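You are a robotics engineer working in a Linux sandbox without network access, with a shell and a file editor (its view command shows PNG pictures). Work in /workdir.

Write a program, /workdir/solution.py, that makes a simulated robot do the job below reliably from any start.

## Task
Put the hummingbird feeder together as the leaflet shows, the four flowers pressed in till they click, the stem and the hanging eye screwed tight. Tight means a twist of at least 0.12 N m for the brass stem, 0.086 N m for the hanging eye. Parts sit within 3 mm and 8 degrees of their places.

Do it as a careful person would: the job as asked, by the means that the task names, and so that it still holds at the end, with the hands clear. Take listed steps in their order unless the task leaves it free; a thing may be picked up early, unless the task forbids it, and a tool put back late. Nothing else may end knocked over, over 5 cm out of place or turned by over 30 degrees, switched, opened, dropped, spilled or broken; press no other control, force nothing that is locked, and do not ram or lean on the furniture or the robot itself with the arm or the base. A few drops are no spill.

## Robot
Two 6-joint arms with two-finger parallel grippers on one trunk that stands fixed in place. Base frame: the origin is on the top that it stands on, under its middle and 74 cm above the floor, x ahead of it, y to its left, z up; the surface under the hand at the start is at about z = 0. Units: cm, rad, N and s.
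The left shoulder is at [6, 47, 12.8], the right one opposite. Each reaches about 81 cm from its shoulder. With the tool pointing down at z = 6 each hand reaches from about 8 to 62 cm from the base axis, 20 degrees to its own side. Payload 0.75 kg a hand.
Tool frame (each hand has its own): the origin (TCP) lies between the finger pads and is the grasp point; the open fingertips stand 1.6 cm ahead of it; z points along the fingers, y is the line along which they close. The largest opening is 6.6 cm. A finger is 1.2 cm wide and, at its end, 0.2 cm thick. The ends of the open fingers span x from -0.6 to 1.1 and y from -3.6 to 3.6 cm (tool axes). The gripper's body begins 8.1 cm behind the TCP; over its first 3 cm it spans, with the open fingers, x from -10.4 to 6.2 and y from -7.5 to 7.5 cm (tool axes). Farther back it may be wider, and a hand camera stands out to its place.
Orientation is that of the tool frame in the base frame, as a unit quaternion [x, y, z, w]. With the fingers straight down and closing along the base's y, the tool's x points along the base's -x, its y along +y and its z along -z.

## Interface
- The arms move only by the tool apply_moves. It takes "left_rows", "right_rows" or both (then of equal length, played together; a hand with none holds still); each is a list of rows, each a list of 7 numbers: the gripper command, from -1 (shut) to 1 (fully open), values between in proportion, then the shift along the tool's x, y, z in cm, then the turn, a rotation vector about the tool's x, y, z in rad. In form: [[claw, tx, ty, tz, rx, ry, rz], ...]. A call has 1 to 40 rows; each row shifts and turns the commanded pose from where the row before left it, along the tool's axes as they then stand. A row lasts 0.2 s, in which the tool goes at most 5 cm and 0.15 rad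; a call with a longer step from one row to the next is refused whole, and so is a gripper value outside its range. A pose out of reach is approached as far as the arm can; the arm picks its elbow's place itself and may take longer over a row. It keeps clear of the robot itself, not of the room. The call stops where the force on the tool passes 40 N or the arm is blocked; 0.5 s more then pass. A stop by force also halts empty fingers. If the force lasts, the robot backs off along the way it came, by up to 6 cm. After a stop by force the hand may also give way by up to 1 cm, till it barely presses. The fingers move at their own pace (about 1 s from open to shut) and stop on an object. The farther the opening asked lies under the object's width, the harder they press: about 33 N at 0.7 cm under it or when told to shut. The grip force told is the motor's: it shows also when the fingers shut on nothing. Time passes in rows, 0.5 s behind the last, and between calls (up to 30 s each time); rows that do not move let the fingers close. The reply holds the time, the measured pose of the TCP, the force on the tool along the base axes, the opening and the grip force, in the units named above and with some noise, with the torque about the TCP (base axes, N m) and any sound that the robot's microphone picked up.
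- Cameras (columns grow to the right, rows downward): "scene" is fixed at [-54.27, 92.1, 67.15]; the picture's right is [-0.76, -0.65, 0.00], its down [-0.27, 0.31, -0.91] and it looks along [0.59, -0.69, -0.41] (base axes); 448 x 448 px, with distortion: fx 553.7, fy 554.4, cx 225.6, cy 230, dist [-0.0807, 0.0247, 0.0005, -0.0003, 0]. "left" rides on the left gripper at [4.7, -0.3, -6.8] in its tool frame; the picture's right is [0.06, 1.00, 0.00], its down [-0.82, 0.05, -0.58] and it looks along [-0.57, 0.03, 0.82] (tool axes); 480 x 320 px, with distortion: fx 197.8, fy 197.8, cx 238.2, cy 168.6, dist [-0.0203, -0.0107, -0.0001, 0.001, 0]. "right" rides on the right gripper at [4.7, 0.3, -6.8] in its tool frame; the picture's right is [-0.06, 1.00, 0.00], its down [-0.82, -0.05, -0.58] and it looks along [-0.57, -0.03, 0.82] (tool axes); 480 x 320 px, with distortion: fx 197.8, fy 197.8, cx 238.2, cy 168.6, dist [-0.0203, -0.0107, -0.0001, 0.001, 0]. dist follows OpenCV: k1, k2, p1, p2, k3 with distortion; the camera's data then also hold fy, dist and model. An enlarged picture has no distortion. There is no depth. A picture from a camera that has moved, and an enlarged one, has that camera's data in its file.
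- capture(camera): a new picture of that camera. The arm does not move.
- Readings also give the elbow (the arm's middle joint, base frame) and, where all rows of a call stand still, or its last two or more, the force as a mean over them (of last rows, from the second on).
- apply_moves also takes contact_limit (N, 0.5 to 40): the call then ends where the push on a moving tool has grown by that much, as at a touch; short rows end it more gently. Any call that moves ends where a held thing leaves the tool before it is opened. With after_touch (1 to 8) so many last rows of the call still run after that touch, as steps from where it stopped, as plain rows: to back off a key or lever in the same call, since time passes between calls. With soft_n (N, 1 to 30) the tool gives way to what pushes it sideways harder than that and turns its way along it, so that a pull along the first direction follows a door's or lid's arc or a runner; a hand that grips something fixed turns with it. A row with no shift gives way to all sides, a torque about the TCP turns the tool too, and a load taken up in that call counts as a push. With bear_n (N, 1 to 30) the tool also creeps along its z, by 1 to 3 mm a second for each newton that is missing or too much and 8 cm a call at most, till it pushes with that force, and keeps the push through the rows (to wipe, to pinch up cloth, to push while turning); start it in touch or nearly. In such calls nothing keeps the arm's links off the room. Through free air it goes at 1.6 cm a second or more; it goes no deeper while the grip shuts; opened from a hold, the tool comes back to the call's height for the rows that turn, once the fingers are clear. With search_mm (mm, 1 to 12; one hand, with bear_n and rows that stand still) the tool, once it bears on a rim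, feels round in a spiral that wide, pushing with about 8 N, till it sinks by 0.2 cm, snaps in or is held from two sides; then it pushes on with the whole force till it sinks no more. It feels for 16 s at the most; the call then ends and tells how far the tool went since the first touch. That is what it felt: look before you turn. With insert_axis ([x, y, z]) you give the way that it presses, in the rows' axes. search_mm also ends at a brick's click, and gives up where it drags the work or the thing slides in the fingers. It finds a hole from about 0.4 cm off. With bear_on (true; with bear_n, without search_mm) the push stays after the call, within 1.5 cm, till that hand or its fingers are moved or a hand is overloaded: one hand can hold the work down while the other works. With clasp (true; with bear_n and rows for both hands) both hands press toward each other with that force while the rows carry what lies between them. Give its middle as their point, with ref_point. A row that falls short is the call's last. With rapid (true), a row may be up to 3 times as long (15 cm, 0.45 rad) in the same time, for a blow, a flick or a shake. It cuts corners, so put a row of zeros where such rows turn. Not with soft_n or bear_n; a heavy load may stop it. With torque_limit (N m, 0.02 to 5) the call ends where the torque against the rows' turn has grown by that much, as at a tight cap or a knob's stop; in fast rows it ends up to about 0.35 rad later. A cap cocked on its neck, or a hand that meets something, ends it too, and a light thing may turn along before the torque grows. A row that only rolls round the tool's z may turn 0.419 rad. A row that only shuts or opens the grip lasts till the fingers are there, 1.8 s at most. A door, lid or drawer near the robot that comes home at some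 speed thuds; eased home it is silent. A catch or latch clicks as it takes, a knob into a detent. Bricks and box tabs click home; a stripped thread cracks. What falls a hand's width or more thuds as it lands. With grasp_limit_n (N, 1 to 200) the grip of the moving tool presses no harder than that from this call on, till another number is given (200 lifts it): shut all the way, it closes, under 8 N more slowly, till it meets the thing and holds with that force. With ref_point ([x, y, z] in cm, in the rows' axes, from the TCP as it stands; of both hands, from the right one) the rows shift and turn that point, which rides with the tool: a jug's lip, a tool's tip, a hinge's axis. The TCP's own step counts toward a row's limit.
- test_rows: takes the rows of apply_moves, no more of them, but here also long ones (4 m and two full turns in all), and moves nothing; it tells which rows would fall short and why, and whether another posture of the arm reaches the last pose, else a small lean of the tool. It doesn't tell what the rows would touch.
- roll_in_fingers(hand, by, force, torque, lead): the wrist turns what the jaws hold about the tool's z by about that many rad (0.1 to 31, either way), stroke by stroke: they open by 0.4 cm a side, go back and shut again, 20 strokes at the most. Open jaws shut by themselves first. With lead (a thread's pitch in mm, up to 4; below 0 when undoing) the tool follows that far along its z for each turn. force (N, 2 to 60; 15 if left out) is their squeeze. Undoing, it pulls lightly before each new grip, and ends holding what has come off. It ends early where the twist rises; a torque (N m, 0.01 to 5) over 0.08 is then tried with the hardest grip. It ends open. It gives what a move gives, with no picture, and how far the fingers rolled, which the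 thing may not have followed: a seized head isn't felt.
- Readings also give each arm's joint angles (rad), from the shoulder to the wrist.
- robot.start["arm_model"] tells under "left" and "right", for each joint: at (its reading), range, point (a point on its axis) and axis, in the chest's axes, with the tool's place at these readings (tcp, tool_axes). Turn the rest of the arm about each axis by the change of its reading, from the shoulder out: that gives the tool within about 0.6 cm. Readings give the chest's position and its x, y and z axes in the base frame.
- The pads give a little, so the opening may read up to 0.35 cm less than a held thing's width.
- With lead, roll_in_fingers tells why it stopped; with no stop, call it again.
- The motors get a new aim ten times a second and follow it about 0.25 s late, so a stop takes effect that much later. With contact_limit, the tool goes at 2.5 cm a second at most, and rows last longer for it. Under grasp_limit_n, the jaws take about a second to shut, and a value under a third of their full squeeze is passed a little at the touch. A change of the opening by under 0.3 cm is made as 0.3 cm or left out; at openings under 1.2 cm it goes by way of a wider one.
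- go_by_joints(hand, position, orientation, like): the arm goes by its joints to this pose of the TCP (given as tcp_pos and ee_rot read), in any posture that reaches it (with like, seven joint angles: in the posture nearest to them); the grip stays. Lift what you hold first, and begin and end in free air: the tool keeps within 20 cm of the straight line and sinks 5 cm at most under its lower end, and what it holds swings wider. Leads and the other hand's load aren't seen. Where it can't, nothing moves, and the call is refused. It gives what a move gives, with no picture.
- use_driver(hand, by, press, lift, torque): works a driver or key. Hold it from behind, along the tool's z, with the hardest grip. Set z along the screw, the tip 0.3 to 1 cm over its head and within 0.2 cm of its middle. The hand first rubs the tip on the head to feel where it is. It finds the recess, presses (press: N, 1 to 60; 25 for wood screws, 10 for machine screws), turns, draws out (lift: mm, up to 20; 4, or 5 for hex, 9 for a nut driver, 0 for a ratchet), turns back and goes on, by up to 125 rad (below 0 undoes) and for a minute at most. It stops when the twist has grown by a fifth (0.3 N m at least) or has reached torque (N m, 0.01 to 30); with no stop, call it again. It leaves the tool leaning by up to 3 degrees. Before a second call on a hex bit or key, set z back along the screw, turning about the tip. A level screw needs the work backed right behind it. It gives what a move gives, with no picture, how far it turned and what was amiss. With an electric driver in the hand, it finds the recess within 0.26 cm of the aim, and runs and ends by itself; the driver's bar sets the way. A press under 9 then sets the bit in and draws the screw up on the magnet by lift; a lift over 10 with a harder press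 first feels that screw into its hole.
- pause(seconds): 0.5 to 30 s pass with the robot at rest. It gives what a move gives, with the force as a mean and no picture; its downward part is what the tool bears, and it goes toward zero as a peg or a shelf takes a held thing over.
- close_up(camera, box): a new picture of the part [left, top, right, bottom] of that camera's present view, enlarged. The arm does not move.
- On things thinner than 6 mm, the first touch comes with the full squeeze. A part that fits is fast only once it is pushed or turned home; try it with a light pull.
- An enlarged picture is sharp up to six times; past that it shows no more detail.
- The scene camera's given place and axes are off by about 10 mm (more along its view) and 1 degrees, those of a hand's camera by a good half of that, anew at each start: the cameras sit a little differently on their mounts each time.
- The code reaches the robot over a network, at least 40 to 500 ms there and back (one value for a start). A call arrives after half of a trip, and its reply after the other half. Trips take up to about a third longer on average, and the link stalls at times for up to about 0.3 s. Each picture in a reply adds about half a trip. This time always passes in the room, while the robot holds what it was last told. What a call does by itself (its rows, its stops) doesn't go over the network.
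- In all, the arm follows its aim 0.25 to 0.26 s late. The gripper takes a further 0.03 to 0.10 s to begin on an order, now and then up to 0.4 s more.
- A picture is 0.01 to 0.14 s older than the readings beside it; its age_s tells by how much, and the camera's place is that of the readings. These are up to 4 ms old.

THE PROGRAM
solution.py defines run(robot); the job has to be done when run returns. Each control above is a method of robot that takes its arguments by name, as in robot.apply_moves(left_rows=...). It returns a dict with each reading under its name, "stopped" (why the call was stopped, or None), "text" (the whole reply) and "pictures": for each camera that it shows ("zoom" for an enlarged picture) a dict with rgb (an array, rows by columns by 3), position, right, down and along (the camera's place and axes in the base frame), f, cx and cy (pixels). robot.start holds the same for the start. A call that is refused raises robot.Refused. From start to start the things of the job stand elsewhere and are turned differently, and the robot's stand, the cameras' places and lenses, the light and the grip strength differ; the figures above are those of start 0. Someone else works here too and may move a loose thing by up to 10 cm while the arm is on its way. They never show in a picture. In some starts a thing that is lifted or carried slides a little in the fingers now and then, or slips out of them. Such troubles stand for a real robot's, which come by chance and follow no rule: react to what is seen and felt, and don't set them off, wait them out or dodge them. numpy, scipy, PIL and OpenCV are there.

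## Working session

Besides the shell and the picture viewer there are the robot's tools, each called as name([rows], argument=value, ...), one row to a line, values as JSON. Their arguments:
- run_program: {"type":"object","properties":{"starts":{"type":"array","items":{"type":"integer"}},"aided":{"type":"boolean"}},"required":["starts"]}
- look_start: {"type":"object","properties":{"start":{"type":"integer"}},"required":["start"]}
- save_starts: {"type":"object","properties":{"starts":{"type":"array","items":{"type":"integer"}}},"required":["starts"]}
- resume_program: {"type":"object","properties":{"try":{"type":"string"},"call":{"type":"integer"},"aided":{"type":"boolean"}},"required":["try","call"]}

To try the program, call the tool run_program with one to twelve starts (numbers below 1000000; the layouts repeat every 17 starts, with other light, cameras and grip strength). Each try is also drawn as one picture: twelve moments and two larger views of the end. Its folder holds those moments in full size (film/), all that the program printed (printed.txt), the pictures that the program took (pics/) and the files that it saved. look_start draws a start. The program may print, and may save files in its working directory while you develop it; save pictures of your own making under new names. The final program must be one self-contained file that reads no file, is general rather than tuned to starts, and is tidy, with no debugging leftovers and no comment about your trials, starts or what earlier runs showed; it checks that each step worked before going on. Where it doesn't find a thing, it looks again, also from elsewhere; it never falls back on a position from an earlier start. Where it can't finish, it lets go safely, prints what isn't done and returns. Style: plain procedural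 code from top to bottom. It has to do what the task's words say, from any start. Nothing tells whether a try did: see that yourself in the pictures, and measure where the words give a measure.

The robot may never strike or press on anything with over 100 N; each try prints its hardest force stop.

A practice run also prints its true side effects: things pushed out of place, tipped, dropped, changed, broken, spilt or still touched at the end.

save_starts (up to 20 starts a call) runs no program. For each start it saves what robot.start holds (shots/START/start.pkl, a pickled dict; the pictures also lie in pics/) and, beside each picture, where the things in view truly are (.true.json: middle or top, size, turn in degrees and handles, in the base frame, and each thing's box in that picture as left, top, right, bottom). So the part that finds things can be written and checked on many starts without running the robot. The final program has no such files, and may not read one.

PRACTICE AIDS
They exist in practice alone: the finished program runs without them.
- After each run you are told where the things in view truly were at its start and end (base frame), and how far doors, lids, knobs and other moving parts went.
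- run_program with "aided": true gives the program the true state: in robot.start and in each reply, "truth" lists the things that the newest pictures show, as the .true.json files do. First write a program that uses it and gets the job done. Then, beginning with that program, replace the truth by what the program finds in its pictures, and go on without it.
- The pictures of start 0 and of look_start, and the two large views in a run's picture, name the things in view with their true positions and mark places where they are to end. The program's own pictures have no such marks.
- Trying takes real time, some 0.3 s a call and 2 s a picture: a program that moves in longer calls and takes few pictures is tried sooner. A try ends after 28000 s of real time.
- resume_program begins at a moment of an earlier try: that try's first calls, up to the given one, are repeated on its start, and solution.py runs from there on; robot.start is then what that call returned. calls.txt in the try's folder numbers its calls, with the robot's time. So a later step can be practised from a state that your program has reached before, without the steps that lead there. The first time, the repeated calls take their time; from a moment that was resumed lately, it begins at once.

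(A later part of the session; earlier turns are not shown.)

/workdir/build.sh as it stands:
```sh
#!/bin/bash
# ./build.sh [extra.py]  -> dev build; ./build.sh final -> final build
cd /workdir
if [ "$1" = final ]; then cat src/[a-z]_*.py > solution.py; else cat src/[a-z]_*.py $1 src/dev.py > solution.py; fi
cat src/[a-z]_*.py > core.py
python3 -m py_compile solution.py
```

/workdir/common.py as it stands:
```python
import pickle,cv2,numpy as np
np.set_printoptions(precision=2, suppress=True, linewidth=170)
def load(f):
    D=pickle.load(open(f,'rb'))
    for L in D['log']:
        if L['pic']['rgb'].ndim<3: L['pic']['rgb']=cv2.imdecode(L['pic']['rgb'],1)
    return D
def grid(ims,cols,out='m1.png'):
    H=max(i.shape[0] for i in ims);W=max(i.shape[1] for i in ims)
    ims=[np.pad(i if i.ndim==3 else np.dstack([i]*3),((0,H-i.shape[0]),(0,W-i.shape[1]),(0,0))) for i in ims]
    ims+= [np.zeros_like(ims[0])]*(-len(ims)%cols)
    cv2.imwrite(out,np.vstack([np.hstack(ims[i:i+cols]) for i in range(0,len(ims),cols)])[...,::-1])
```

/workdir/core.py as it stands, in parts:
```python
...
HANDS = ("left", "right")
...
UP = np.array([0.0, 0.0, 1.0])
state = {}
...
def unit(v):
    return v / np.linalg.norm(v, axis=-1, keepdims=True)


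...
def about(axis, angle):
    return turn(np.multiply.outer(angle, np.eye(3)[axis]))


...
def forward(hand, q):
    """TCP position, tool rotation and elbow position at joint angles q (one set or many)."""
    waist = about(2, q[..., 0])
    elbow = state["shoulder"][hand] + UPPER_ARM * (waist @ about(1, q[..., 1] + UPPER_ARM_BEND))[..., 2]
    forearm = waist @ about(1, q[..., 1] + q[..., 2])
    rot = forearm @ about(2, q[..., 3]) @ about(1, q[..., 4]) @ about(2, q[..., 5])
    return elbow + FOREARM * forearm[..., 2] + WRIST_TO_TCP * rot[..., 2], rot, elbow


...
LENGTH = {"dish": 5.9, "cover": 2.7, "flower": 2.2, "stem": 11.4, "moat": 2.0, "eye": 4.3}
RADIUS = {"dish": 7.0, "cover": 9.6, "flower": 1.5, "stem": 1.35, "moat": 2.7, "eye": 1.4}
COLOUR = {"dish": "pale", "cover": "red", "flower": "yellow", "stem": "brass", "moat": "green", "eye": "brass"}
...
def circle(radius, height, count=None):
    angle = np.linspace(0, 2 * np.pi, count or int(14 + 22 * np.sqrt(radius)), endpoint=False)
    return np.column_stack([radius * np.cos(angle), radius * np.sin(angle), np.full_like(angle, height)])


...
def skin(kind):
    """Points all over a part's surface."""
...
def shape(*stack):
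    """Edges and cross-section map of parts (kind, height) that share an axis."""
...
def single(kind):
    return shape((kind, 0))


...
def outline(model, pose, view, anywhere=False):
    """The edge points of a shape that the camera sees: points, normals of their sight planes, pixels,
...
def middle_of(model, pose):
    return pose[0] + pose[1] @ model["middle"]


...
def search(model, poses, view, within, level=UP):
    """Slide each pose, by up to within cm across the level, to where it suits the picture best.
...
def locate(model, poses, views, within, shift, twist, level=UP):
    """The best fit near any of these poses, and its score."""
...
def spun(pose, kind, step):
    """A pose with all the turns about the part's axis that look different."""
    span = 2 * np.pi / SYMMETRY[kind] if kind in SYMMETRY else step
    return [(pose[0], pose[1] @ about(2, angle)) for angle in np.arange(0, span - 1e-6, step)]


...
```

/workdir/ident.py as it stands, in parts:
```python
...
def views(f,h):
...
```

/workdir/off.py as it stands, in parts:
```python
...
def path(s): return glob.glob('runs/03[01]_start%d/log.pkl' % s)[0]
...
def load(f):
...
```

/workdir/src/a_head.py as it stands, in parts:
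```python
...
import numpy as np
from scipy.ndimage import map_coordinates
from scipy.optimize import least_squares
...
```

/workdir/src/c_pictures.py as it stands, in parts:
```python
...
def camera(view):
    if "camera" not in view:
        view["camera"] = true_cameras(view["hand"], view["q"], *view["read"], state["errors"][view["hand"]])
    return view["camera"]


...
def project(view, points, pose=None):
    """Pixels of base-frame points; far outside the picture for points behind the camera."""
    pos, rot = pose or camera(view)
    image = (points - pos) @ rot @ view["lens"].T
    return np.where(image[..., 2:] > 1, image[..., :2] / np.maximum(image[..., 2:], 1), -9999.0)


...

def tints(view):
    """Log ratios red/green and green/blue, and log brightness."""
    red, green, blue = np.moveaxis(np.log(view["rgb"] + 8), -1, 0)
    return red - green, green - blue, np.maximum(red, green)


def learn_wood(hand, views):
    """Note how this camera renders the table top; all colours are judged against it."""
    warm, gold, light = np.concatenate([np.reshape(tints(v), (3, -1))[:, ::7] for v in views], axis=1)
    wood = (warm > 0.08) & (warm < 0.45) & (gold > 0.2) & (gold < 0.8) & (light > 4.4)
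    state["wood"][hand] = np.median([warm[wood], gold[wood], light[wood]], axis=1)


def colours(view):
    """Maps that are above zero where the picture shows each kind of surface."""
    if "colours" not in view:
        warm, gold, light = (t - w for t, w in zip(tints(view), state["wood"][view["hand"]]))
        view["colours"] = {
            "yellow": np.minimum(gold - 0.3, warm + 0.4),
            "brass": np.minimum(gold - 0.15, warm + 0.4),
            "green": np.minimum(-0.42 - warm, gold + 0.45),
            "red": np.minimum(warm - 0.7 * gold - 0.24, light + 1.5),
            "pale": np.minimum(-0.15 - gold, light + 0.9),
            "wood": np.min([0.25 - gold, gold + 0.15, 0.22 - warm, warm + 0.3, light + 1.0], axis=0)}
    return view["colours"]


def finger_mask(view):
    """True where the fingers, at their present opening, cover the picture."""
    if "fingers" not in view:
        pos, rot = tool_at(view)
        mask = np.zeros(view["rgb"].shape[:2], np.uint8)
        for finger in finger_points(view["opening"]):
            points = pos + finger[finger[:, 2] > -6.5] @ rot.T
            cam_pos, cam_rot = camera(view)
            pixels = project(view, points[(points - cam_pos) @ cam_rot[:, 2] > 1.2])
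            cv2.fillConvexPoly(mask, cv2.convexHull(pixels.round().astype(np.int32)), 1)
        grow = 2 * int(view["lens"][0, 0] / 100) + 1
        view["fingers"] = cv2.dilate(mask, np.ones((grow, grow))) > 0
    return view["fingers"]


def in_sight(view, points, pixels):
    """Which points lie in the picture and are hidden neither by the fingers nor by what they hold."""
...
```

View /workdir/m1.png

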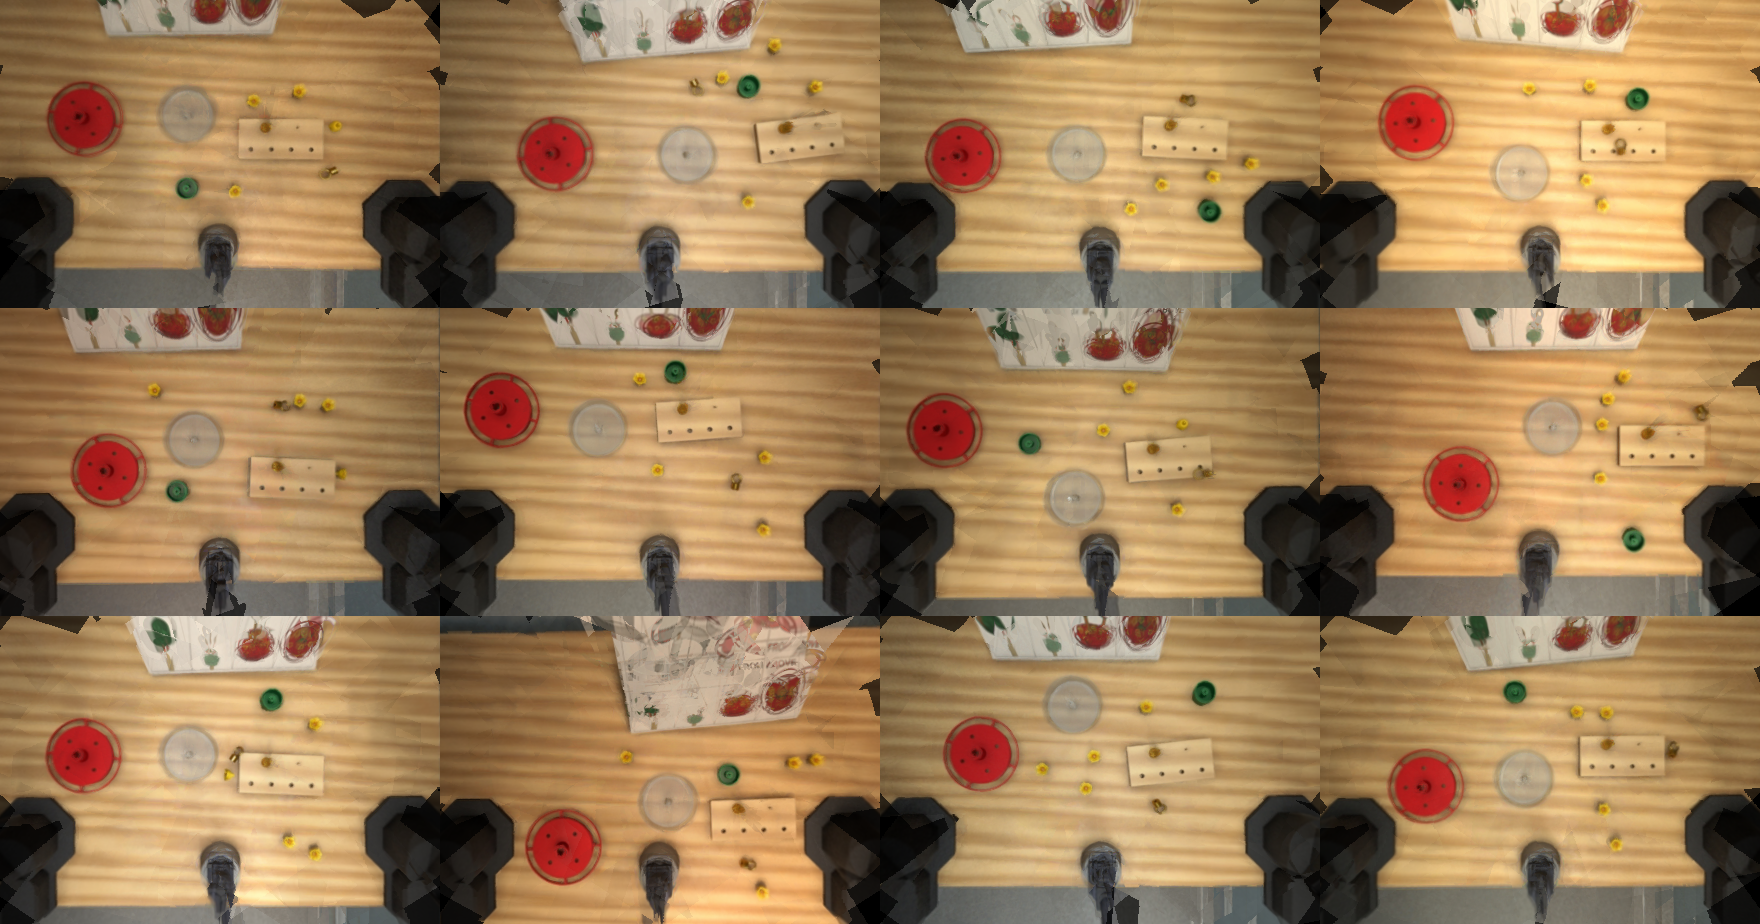

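```bash
cd /workdir && python3 - <<'E'
p='/workdir/src/c_pictures.py'; s=open(p).read()
s=s.replace('''        warm, gold, light = (t - w for t, w in zip(tints(view), state["wood"][view["hand"]]))
''','''        warm, gold, light = (t - w for t, w in zip(tints(view["rgb"]), state["wood"][view["hand"]]))
''').replace("def tints(view):","def tints(rgb):").replace('np.log(view["rgb"] + 8), -1, 0)','np.log(rgb + 8), -1, 0)').replace("tints(v), ",'tints(v["rgb"]), ')
a=s.index('def colours(view)'); b=s.index('def finger_mask')
s=s[:a]+'''def surfaces(warm, gold, light):
    """Maps that are above zero where tints, taken against the wood's, show each kind of surface."""
    return {"yellow": np.minimum(gold - 0.3, warm + 0.4),
            "brass": np.minimum(gold - 0.15, warm + 0.4),
            "green": np.minimum(-0.42 - warm, gold + 0.45),
            "red": np.minimum(warm - 0.7 * gold - 0.24, light + 1.5),
            "pale": np.minimum(-0.15 - gold, light + 0.9),
            "wood": np.min([0.25 - gold, gold + 0.15, 0.22 - warm, warm + 0.3, light + 1.0], axis=0)}


def against_wood(view):
    return np.array(tints(view["rgb"])) - state["wood"][view["hand"]][:, None, None]


def colours(view):
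    if "colours" not in view:
        view["colours"] = surfaces(*against_wood(view))
    return view["colours"]


'''+s[b:]
open(p,'w').write(s)
E
cat > src/g_finding.py <<'E'


# ---------------------------------------------------------------- finding things

PLAN_CELL = 0.25
PLAN = np.stack(np.meshgrid(np.arange(-20, 66, PLAN_CELL), np.arange(-62, 62, PLAN_CELL), indexing="ij"), axis=-1)
BLOCK = np.array([5.0, 10.5, 1.6])  # half width, half length, height
SOCKETS = np.array([[-2.6, y] for y in (-7.5, -2.5, 2.5, 7.5)])
# How far each part's axis may be tipped when it lies at rest.
REST_TILTS = {"dish": [0], "cover": [0], "flower": [0, np.pi, 0.92, 1.5], "stem": [0, 1.66], "moat": [0, np.pi],
              "eye": [0, 1.81, 1.5]}


def on_plan(image, points, outside=0):
    cells = np.round((points[..., :2] - PLAN[0, 0]) / PLAN_CELL).astype(int)
    kept = np.clip(cells, 0, np.subtract(image.shape[:2], 1))
    return np.where((cells == kept).all(axis=-1), image[kept[..., 0], kept[..., 1]], outside)


def blurred(image, width):
    return cv2.GaussianBlur(np.float32(image), (0, 0), width / PLAN_CELL)


def plan_view(views):
    """The tints of the table from straight above, as the median of the views; those of wood where none sees it."""
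    points = np.dstack([PLAN, np.full(PLAN.shape[:2], 1.2)]).reshape(-1, 3)
    layers = []
    for view in views:
        pixels = project(view, points)
        seen = in_sight(view, points, pixels) & (unit(points - camera(view)[0])[:, 2] < -0.45)
        layer = cv2.remap(np.float32(np.dstack(against_wood(view))), np.float32(pixels.reshape(PLAN.shape)), None, cv2.INTER_LINEAR)
        layers.append(np.where(seen.reshape(*PLAN.shape[:2], 1), layer, np.inf))
    count = np.isfinite(layers).sum(axis=0)
    middle = np.take_along_axis(np.sort(layers, axis=0), np.array([np.maximum(count - 1, 0) // 2, count // 2]), axis=0)
    return np.moveaxis(np.where(count > 0, middle.mean(axis=0), 0), -1, 0), count[..., 0]


def shade(plan):
    """How much darker than their surroundings the spots of the plan are."""
    return cv2.medianBlur(np.uint8(np.clip(plan[2] * 50 + 180, 0, 255)), 25) / 50 - 3.6 - plan[2]


def find_table(plan, count):
    """The open table top with what lies on it, but without the leaflet and the robot's own feet."""
    maps = surfaces(*plan)
    own = np.min([np.linalg.norm(PLAN - spot[:2], axis=2) - radius for spot, radius in robot_feet()], axis=0) < 0
    wood = np.uint8(((maps["wood"] > 0) | (maps["red"] > 0)) & (count > 0) & ~own)
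    wood = cv2.morphologyEx(wood, cv2.MORPH_OPEN, np.ones((3, 3)))
    wood = cv2.morphologyEx(wood, cv2.MORPH_CLOSE, cv2.getStructuringElement(cv2.MORPH_ELLIPSE, (17, 17)))
    border = max(cv2.findContours(wood, cv2.RETR_EXTERNAL, cv2.CHAIN_APPROX_SIMPLE)[0], key=cv2.contourArea)
    return (cv2.drawContours(np.zeros_like(wood), [border], 0, 1, -1) > 0) & ~own


def robot_feet():
    return [(np.zeros(3), 5.0)] + [(state["shoulder"][hand], 10.5) for hand in HANDS]


def find_block(plan):
    """The pose of the drying block, by its row of sockets and its outline."""
    dark = np.minimum(blurred(shade(plan), 0.25) - blurred(abs(shade(plan)), 1.2), 0.3) * state["table"]
    edges = np.minimum(np.hypot(*np.gradient(blurred(plan[2], 0.2))), 0.1)
    rim = np.vstack([np.linspace(-BLOCK[:2], BLOCK[:2] * way, 20) for way in ([1, -1], [-1, 1])])
    spots, best = PLAN[dark > 0.05], (-np.inf, None)
    for rot in about(2, np.arange(0, 2 * np.pi, 0.02)):
        middles = spots - rot[:2, :2] @ SOCKETS[1]
        score = on_plan(dark, middles[:, None] + SOCKETS @ rot[:2, :2].T).sum(axis=1)
        score += 5 * on_plan(edges, middles[:, None] + np.vstack([rim, -rim]) @ rot[:2, :2].T).mean(axis=1)
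        if score.max() > best[0]:
            best = score.max(), (np.append(middles[score.argmax()], 0), rot)
    return best[1]


def on_block(points, margin=0.0):
    pos, rot = state["block"]
    return np.all(abs((points[..., :2] - pos[:2]) @ rot[:2, :2]) < BLOCK[:2] + margin, axis=-1)


def likely_spots(plan, kind):
    """Where on the table the plan has this kind of part's colour, the best first."""
    maps = surfaces(*plan)
    match = np.clip(maps[COLOUR[kind]] / 0.1 + 0.5, 0, 1)
    if COLOUR[kind] == "brass":
        match = np.maximum(match, np.clip(shade(plan) / 0.4 - 0.4, 0, 1)) * (np.maximum(maps["green"], maps["red"]) < 0)
    match = blurred(match * state["table"], 0.55 * RADIUS[kind])
    size = 2 * int(RADIUS[kind] / PLAN_CELL) + 1
    peaks = (match == cv2.dilate(match, np.ones((size, size)))) & (match > 0.2)
    return [np.append(spot, 0) for spot in PLAN[peaks][np.argsort(-match[peaks])]]


def resting(kind, spot, rot, floor):
    """The pose of a part turned by rot that lies on a floor with its middle over spot."""
    middle = rot @ UP * LENGTH[kind] / 2
    return np.append(spot[:2] - middle[:2], floor - (skin(kind) @ rot[2]).min()), rot


def recognise(kind, spot, views, within):
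    """The pose that best explains the pictures, for a part at rest near a spot, and its score."""
    floors = [floor for floor, there in ((0, not on_block(spot, -1.5)), (BLOCK[2], on_block(spot, 1.0))) if there]
    found = []
    for floor in floors:
        for tilt in REST_TILTS[kind]:
            level = abs(np.sin(tilt)) < 0.1
            rots = about(2, np.arange(0, 0.1 if level else 2 * np.pi, 0.2)) @ about(0, tilt)
            poses = [resting(kind, spot, rot, floor) for rot in rots]
            if level or kind == "flower":
                poses = [each for pose in poses for each in spun(pose, kind, 0.2 if level else 0.42)]
            give = (0.25, [0.03, 0.03, 0.2]) if level else (0.6, 0.2)
            pose, share = locate(single(kind), poses, views, within, [1, 1, give[0]], give[1])
            found.append((share, np.mean([search(single(kind), [pose], view, 0)[0][0] for view in views]), tilt, pose))
    return found


def best_views(views, spot, radius, count):
    """The views that show a spot whole and from nearest by."""
    points = circle(radius, 1.5, 12) + spot
    worth = [in_sight(view, points, project(view, points)).mean() ** 4 / np.linalg.norm(spot - camera(view)[0]) for view in views]
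    return [views[i] for i in np.argsort(worth)[::-1][:count]]
E
cat > v5.py <<'E'
from off import *
from common import grid
import time
cal=pickle.load(open('cal.pkl','rb')); ims=[]
for s in map(int,sys.argv[1:]) if len(sys.argv)>1 else range(17):
    D,V,T=load(path(s)); C.state.update(cal[s]); t0=time.time()
    plan,count=C.plan_view(V); C.state['table']=C.find_table(plan,count); B=C.state['block']=C.find_block(plan)
    tb=[t for t in T if 'block' in t['name']][0]
    line=['%d %.1fs block'%(s,time.time()-t0),str(B[0][:2]-tb['centre'][:2]),'%.0f'%(np.degrees(np.arctan2(B[1][1,0],B[1][0,0]))-tb['yaw']-90)]
    for kind in ('dish','cover','moat','flower','eye'):
        sp=C.likely_spots(plan,kind); w=[]
        for p in sp:
            t=min(T,key=lambda t:np.hypot(*(t['centre'][:2]-p[:2]))+3*('block' in t['name'])); w.append(t['name'].split()[-1][0]+'%.1f'%np.hypot(*(t['centre'][:2]-p[:2])))
        line.append(kind.upper()+' '+','.join(w))
    print(' '.join(line))
    im=np.dstack([np.clip(128+plan[2]*100,0,255)]*3); im[~C.state['table']]*=[1,.5,.5]; im[C.on_block(C.PLAN)]*=[.8,1,.8]
    ims.append(cv2.resize(im[::-1,::-1].astype(np.uint8),None,fx=.7,fy=.7,interpolation=cv2.INTER_AREA))
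grid(ims,5)
E
./build.sh; python3 v5.py
```

```text
0 6.4s block [ 0.61 -0.01] -0 DISH c0.9,d1.0,l13.2 COVER c0.8,l15.4 MOAT m0.7 FLOWER f0.9,f0.7,f1.0,f0.6,s0.7,e1.2 EYE f0.9,f0.7,f1.0,f0.6,s0.7,e0.8,f41.6,c17.9,l4.5,c37.3,m10.8,l16.4,f8.9,m3.1
1 6.8s block [ 0.18 -0.31] -0 DISH c0.2,d0.1,f10.2 COVER c0.1,f13.6 MOAT m0.4 FLOWER f0.8,f0.9,f0.7,s1.1,f0.4,e1.2 EYE f0.8,f0.9,f0.7,f0.4,s1.1,e1.0,s6.6,s8.4,m2.5,l6.3,f11.7
2 6.1s block [-0.06 -0.2 ] 2 DISH c0.6,d0.2,f8.5 COVER c0.5,f10.8 MOAT m0.3 FLOWER f0.6,f0.3,f0.4,f0.7,s0.4,e1.0 EYE f0.6,f0.3,f0.4,f0.5,s0.4,e0.6,e41.5,m3.0,l11.2,c41.6,f5.2,f8.4
3 7.0s block [-0.04 -0.16] 1 DISH c0.6,d0.4,l13.1,l27.0 COVER c0.2,l14.3 MOAT m0.2 FLOWER f0.6,f0.5,f0.3,f0.5,s0.4,e1.5 EYE f0.6,f0.5,f0.3,f0.5,s0.4,e1.0,e45.5,e48.6,f25.2,m2.8,l23.9,l6.3
4 7.2s block [ 0.1  -0.25] 0 DISH c0.5,d0.1,m14.3,l8.8 COVER c0.3,l15.8 MOAT m0.4 FLOWER f0.7,f0.2,f0.4,f0.2,s0.5,e1.3 EYE f0.7,f0.2,f0.4,f0.2,s0.5,e1.1,f32.6,f27.5,l5.9,m2.6,c49.3,l22.7,f19.3
5 6.9s block [ 0.3 -0.2] 1 DISH c0.4,d0.2,l19.4,l8.6 COVER c0.2,l17.7 MOAT m0.5 FLOWER f0.7,f0.5,f0.6,f0.5,s0.5,e1.0 EYE f0.7,f0.5,f0.6,f0.3,e1.0,s0.7,c31.6,c50.4,e28.3,e36.0,s8.9,l17.8,s6.8,d16.6
6 7.3s block [ 0.11 -0.51] -0 DISH c0.6,d0.2,f16.2,l8.3,l24.3 COVER c0.4,l14.9 MOAT m0.7 FLOWER f0.7,f0.6,f0.3,f0.6,s0.8,e1.4 EYE f0.7,f0.6,f0.6,f0.3,s0.8,e1.2,m45.4,m46.8,l7.9,c40.8,m2.4,l17.6
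7 6.4s block [-0.69 -0.06] 1 DISH c0.9,d0.9,l12.6,l16.3 COVER c1.1,l14.1 MOAT m0.9 FLOWER f0.9,f0.4,f0.2,f0.4,s0.7,e1.7 EYE f0.7,f0.4,f0.2,f0.4,s0.7,e1.7,l24.3,l21.0,s6.9,s6.9
8 5.3s block [-0.4  -0.25] 0 DISH c0.6,d0.5,l13.0 COVER c0.5,l14.0 MOAT m0.4 FLOWER f0.7,f0.3,f0.3,f0.2,s0.4,e1.3 EYE f0.8,f0.3,f0.3,f0.2,s0.4,f52.5,l23.0,e1.0,l14.8,l6.6,m3.0
9 6.1s block [-0.21 -0.35] 1 DISH c0.6,d0.1,m10.8,l19.5 COVER c0.4,l17.0 MOAT m0.3 FLOWER f0.6,f0.5,f0.1,f0.3,s0.3,e1.2 EYE f0.6,f0.7,f0.2,f0.3,s0.3,e1.0,l22.6,l5.6,m15.3,m2.8
10 6.6s block [ 0.39 -0.  ] 1 DISH c0.2,d0.5,f9.9 COVER c0.2,l13.5 MOAT m0.4 FLOWER f0.7,f0.3,f0.5,f0.3,s0.5,e1.2 EYE f0.7,f0.3,f0.5,f0.3,s0.5,e1.0,l23.2,e12.6,l3.4,f12.8
11 7.0s block [ 0.44 -0.  ] 1 DISH c0.2,d0.3,f8.8 COVER c0.1,f12.7 MOAT m0.4 FLOWER f0.6,f0.4,f0.5,f0.4,s0.3,e2.0 EYE f0.6,f0.4,f0.5,f0.4,s0.6,e1.7,l22.8,d10.6,d13.5,l23.9
12 6.8s block [ 0.28 -0.56] 1 DISH c0.7,l14.1,d0.3,l25.4 COVER c0.4,l17.3 MOAT m0.8 FLOWER f0.5,f0.3,f0.2,f0.2,s0.7,e1.5 EYE f0.5,f0.5,f0.2,f0.5,s0.7,e1.2,c44.8,m2.4,c16.7,l22.7,l16.1
13 7.5s block [ 1.1  -0.25] 0 DISH c0.9,d1.2,l21.7,l7.7 COVER c0.9,l19.1 MOAT m0.7 FLOWER f1.4,f1.4,f1.1,s1.3,f0.9,e2.0 EYE f1.4,f1.1,f1.1,f0.9,e1.8,s1.3,m3.6,f4.8,f7.8,c20.4,m14.8
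14 8.3s block [ 0.01 -0.41] -0 DISH c0.5,d0.3,m11.7 COVER c0.2,l11.8 MOAT m0.4 FLOWER f0.7,f0.6,f0.6,f0.3,s0.5,e0.9 EYE f0.5,f0.7,f0.5,s0.5,f0.3,e0.3,c41.0,m2.5
15 8.1s block [0.1 0. ] 0 DISH c0.3,d0.3,m11.1 COVER c0.2,l15.4 MOAT m0.4 FLOWER f0.2,f0.1,f0.2,f0.4,s0.2,e1.4 EYE f0.4,f0.1,f0.2,f0.4,s0.2,m41.7,e1.2,m17.5,f44.6,f43.4,m3.0,l8.2,m41.6,m28.1,f11.6,f18.8,m35.8
16 9.2s block [-0.15 -0.1 ] 1 DISH c0.2,d0.3,f16.0 COVER c0.1 MOAT m0.1 FLOWER f0.4,f0.4,f0.5,f0.4,s0.5,e1.4 EYE f0.4,f0.5,f0.5,f0.4,s0.5,e1.2,e25.0,c28.3,s8.4,f17.2,f17.3,c37.2,m2.9,c32.1,f21.8
```

View /workdir/m1.png

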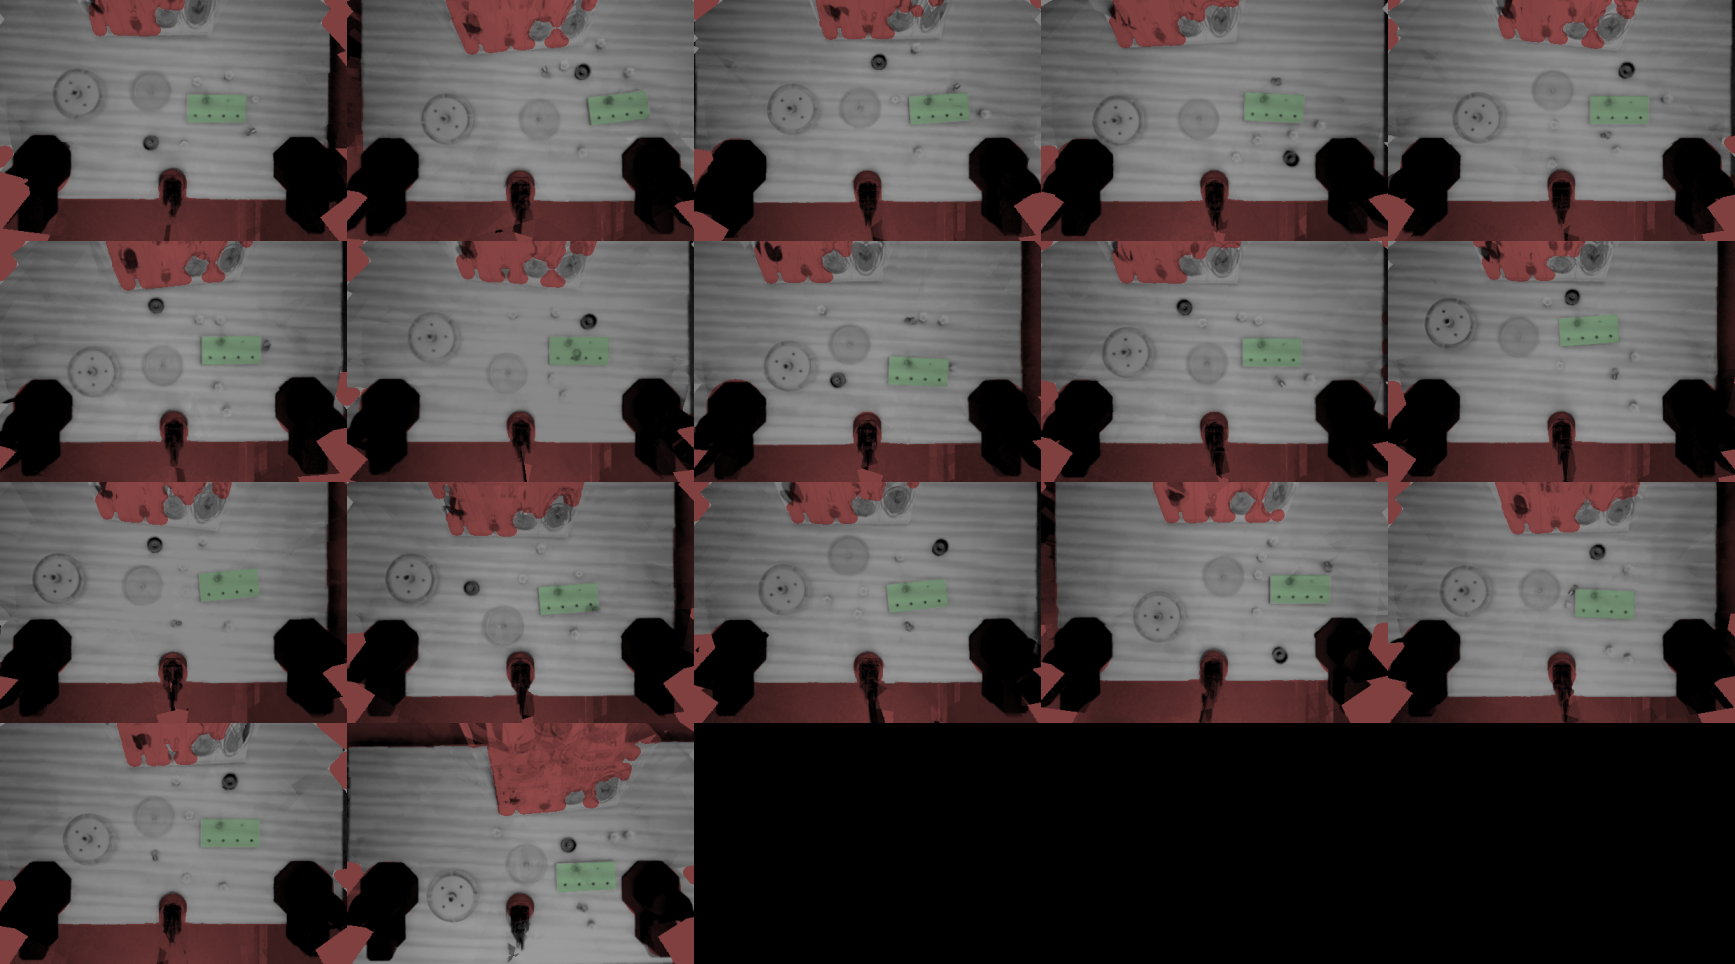

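```bash
cd /workdir && python3 - <<'E'
p='/workdir/src/c_pictures.py'; s=open(p).read()
s=s.replace('"pale": np.minimum(-0.15 - gold, light + 0.9),','"pale": np.min([-0.15 - gold, light + 0.9, 0.15 - warm], axis=0),')
open(p,'w').write(s)
p='/workdir/src/g_finding.py'; s=open(p).read()
a=s.index('def find_table'); b=s.index('def robot_feet')
s=s[:a]+'''def filled_hull(mask):
    """The convex hull of a mask's largest patch."""
    borders = cv2.findContours(np.uint8(mask), cv2.RETR_EXTERNAL, cv2.CHAIN_APPROX_SIMPLE)[0]
    hull = np.zeros(mask.shape, np.uint8)
    if borders:
        cv2.fillConvexPoly(hull, cv2.convexHull(max(borders, key=cv2.contourArea)), 1)
    return hull > 0


def grown(mask, by):
    return distance_transform_edt(~mask, sampling=PLAN_CELL) <= by


def find_table(plan, count):
    """The open table top, and the heights of what stands fixed on it: the robot's feet and the leaflet."""
    maps = surfaces(*plan)
    feet = np.min([np.linalg.norm(PLAN - spot[:2], axis=2) - radius for spot, radius in robot_feet()], axis=0) < 0
    wood = ~grown((maps["wood"] < 0) | (count == 0), 0.5)
    top = filled_hull(wood)
    other = grown(~grown(maps["wood"] > 0, 3.0) & top & ~grown(feet, 3.0), 3.0)
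    patches = cv2.connectedComponents(np.uint8(other))[1]
    paper = np.bincount(patches[other & (maps["pale"] > 0) & (PLAN[..., 0] > 20)], minlength=1) * 1.0
    paper[np.unique(patches[~grown(~top, 1.0) | True][:0])] = 0
    reaches_edge = np.bincount(patches[other & grown(~top, 1.0)], minlength=len(paper))[:len(paper)] > 0
    leaflet = filled_hull((patches == np.argmax(paper * reaches_edge)) & other) if (paper * reaches_edge).any() else np.zeros_like(top)
    depth = np.cumsum(grown(leaflet, 1.0), axis=0) * PLAN_CELL
    heights = np.maximum(np.minimum(2.1 * depth, 28), 45 * feet)
    return ~grown(~top | feet | (depth > 0), 0.8), heights


'''+s[b:]
s=s.replace("    paper[np.unique(patches[~grown(~top, 1.0) | True][:0])] = 0\n","")
open(p,'w').write(s)
p='/workdir/src/a_head.py'; s=open(p).read()
s=s.replace('import map_coordinates','import distance_transform_edt, map_coordinates')
open(p,'w').write(s)
E
cat > v5.py <<'E'
from off import *
from common import grid
import time
cal=pickle.load(open('cal.pkl','rb')); ims=[]
for s in map(int,sys.argv[1:]) if len(sys.argv)>1 else range(17):
    D,V,T=load(path(s)); C.state.update(cal[s]); t0=time.time()
    plan,count=C.plan_view(V); C.state['table'],H=C.find_table(plan,count); B=C.state['block']=C.find_block(plan)
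    print('start',s)
    for kind,n in (('dish',1),('stem',6),('flower',6),('eye',7)):
        sp=C.likely_spots(plan,kind); w=[]; t0=time.time()
        for p in sp[:n]:
            t=min(T,key=lambda t:np.hypot(*(t['centre'][:2]-p[:2]))+3*('block' in t['name']))
            nm=t['name'].split()[-1]
            if kind=='eye' and nm in('flower','stem') and np.hypot(*(t['centre'][:2]-p[:2]))<2: continue
            F=C.recognise(kind,p,C.best_views(V,p,C.RADIUS[kind]+1,4),1.5)
            F.sort(key=lambda f:-f[0]-f[1]); f=F[0]
            w.append('%s%d:%.0f(%.2f+%.2f,%.2f)e%.1f'%(nm[0],t['tilt'],np.degrees(np.arccos(f[3][1][2,2])),f[0],f[1],F[1][0]+F[1][1] if len(F)>1 else 0,np.linalg.norm(C.middle_of(C.single(kind),f[3])-t['centre'])))
        print('  ',kind,'%.0fs'%(time.time()-t0),' '.join(w))
    im=np.dstack([np.clip(128+plan[2]*100,0,255)]*3); im[~C.state['table']]*=[1,.5,.5]; im[...,2]+=H*4; im[C.on_block(C.PLAN)]*=[.8,1,.8]
    ims.append(cv2.resize(im[::-1,::-1].clip(0,255).astype(np.uint8),None,fx=.7,fy=.7,interpolation=cv2.INTER_AREA))
grid(ims,5)
E
./build.sh; python3 v5.py 0 1 2 6 7 8 11 13 14 16
```

```text
start 0
   dish 0s l0:1(0.19+0.26,0.00)e14.7
   stem 5s f0:1(0.47+0.25,0.31)e4.9 f180:1(0.43+0.33,0.20)e4.5 f0:1(0.36+0.18,0.33)e4.7 f0:1(0.42+0.26,0.10)e4.7 s0:0(0.80+0.57,0.37)e0.6 e104:1(0.43+-0.00,0.19)e5.1
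   flower 17s f0:0(0.69+0.61,1.04)e0.6 f180:179(0.77+0.67,1.07)e0.4 f0:1(0.68+0.61,1.14)e0.7 f0:1(0.69+0.57,1.05)e0.7 s0:43(0.54+0.25,0.74)e5.2 e104:54(0.57+0.18,0.70)e1.6
   eye 3s e104:95(0.78+0.53,1.26)e0.5 l0:86(0.38+-0.16,0.15)e14.4
start 1
   dish 0s l0:1(0.17+0.29,0.00)e13.7
   stem 5s f0:1(0.41+0.12,0.26)e5.0 f0:1(0.31+0.14,0.33)e4.8 f0:1(0.40+0.21,0.42)e4.8 f0:1(0.35+0.19,0.09)e4.7 s0:0(0.74+0.56,0.09)e0.3 e104:94(0.38+0.06,0.37)e1.9
   flower 18s f0:1(0.67+0.58,1.12)e0.3 f0:0(0.67+0.60,1.17)e0.4 f0:0(0.64+0.63,1.08)e0.3 s0:179(0.46+0.28,0.65)e4.6 f0:0(0.63+0.56,1.12)e0.2 e104:54(0.52+0.08,0.58)e1.6
   eye 3s e104:101(0.70+0.39,1.07)e0.3 l0:101(0.35+-0.15,0.17)e14.7
start 2
   dish 0s l0:1(0.17+0.19,0.00)e12.1
   stem 5s f0:0(0.37+0.18,0.25)e5.0 f0:0(0.50+0.19,0.36)e4.9 f0:1(0.39+0.20,0.21)e4.7 f180:1(0.41+0.34,0.12)e4.5 s0:0(0.74+0.58,0.17)e0.2 e104:2(0.47+0.03,0.18)e5.1
   flower 14s f0:0(0.66+0.68,1.16)e0.0 f0:0(0.68+0.63,1.12)e0.3 f0:45(0.61+0.54,1.13)e1.0 f180:180(0.67+0.52,0.90)e0.3 s0:0(0.44+0.27,0.70)e4.8 e104:83(0.58+0.17,0.58)e1.0
   eye 3s e104:101(0.71+0.32,1.03)e0.2 l0:90(0.33+-0.16,0.08)e18.6
start 6
   dish 0s l0:1(0.15+0.27,0.00)e13.8
   stem 4s f0:1(0.37+0.18,0.11)e4.9 f0:1(0.37+0.21,0.14)e4.9 f0:0(0.42+0.21,0.30)e4.8 f0:1(0.38+0.20,0.22)e4.6 s0:1(0.73+0.68,0.22)e0.3 e105:1(0.34+-0.01,0.24)e5.2
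   flower 15s f0:1(0.65+0.54,1.03)e0.4 f0:0(0.62+0.53,1.08)e0.4 f0:0(0.53+0.49,1.01)e0.3 f0:0(0.62+0.52,1.02)e0.3 s0:88(0.42+0.33,0.71)e4.3 e105:82(0.55+0.19,0.56)e1.2
   eye 2s e105:96(0.71+0.55,1.24)e0.3 l0:104(0.32+-0.20,0.06)e14.4
start 7
   dish 0s l0:1(0.26+0.27,0.00)e14.5
   stem 5s f0:1(0.40+0.21,0.18)e4.8 f0:1(0.41+0.24,0.53)e5.0 f0:2(0.42+0.26,0.61)e4.7 f53:1(0.29+0.10,0.15)e4.8 s0:0(0.78+0.68,0.27)e0.7 e105:97(0.36+0.12,0.36)e0.9
   flower 13s f0:0(0.74+0.68,1.05)e1.0 f0:1(0.70+0.64,1.11)e0.6 f0:1(0.69+0.64,1.13)e0.5 f53:56(0.59+0.53,0.79)e0.4 s0:80(0.54+0.35,0.75)e4.2 e105:87(0.50+0.10,0.59)e1.5
   eye 2s e105:100(0.74+0.50,1.08)e0.7 l0:84(0.36+-0.15,0.15)e27.5
start 8
   dish 0s l0:1(0.24+0.24,0.00)e14.6
   stem 3s f0:1(0.38+0.17,0.27)e4.7 f0:1(0.35+0.23,0.56)e4.8 f0:0(0.35+0.19,0.49)e4.8 f0:1(0.39+0.22,0.28)e4.4 s0:0(0.72+0.74,0.14)e0.5 l0:94(0.34+-0.25,0.00)e26.2
   flower 10s f0:1(0.58+0.61,1.10)e0.5 f0:1(0.60+0.63,1.03)e0.5 f0:1(0.60+0.60,1.10)e0.4 f0:1(0.69+0.63,1.15)e0.4 s0:180(0.38+0.35,0.73)e4.5 e104:90(0.51+-0.00,0.45)e2.1
   eye 2s l0:87(0.36+-0.21,0.08)e26.0 e104:1(0.63+0.27,0.80)e2.3
start 11
   dish 0s l0:0(0.16+0.27,0.00)e15.1
   stem 4s f0:1(0.38+0.19,0.14)e4.6 f0:1(0.40+0.18,0.17)e4.9 f180:1(0.37+0.23,0.17)e4.4 f0:0(0.47+0.31,0.16)e4.5 s0:0(0.84+0.75,0.29)e0.4 e105:1(0.39+-0.01,0.29)e3.6
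   flower 13s f0:0(0.69+0.67,1.23)e0.5 f0:0(0.70+0.60,1.23)e0.4 f180:179(0.75+0.69,0.93)e0.5 f0:0(0.69+0.60,1.24)e0.4 s0:85(0.50+0.32,0.75)e4.3 e105:84(0.62+0.21,0.80)e1.5
   eye 3s e105:102(0.77+0.51,1.23)e0.5 l0:101(0.30+-0.23,0.05)e24.1
start 13
   dish 0s l0:1(0.15+0.20,0.00)e13.5
   stem 3s f0:1(0.45+0.32,0.48)e4.9 f0:2(0.49+0.31,0.48)e5.0 f0:2(0.39+0.22,0.55)e4.9 f0:0(0.40+0.30,0.14)e4.7 e104:95(0.36+0.03,0.33)e1.8 s0:1(0.75+0.56,0.10)e0.9
   flower 11s f0:0(0.63+0.55,0.97)e0.9 f0:0(0.65+0.60,0.99)e1.0 f0:0(0.68+0.64,0.97)e0.9 s0:180(0.46+0.26,0.67)e4.7 f0:0(0.60+0.52,1.07)e1.0 e104:52(0.56+0.33,0.66)e1.8
   eye 2s e104:103(0.68+0.52,1.13)e1.0 l0:0(0.34+-0.19,0.14)e14.0
start 14
   dish 0s l0:0(0.17+0.24,0.00)e13.0
   stem 4s f0:1(0.37+0.11,0.46)e4.8 f0:1(0.38+0.25,0.15)e4.8 f0:1(0.38+0.20,0.52)e4.8 s0:0(0.79+0.57,0.17)e0.3 f84:1(0.30+0.07,0.30)e4.4 e87:100(0.41+0.03,0.42)e0.9
   flower 12s f0:1(0.67+0.63,1.08)e0.3 f0:0(0.70+0.61,1.23)e0.3 f0:0(0.66+0.56,1.18)e0.3 f84:81(0.61+0.47,0.76)e0.2 s0:47(0.48+0.17,0.63)e4.9 e87:89(0.58+0.16,0.67)e1.4
   eye 2s e87:1(0.69+0.29,0.82)e1.4 c0:110(0.33+-0.07,0.22)e30.0
start 16
   dish 0s d0:0(0.55+0.46,0.00)e0.3
   stem 3s f0:1(0.35+0.22,0.56)e4.8 f0:97(0.41+0.24,0.51)e1.1 f0:93(0.40+0.03,0.39)e1.2 f0:0(0.49+0.34,0.12)e4.6 s0:0(0.78+0.67,0.14)e0.2 e104:1(0.39+0.03,0.27)e5.0
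   flower 11s f0:1(0.67+0.63,1.16)e0.3 f0:0(0.64+0.62,1.13)e0.3 f0:0(0.64+0.48,1.01)e0.2 f0:0(0.69+0.59,1.10)e0.4 s0:43(0.49+0.31,0.79)e5.0 e104:58(0.60+0.34,0.80)e1.6
   eye 2s e104:78(0.67+0.44,1.10)e0.1 f0:86(0.18+-0.03,0.14)e30.0
```

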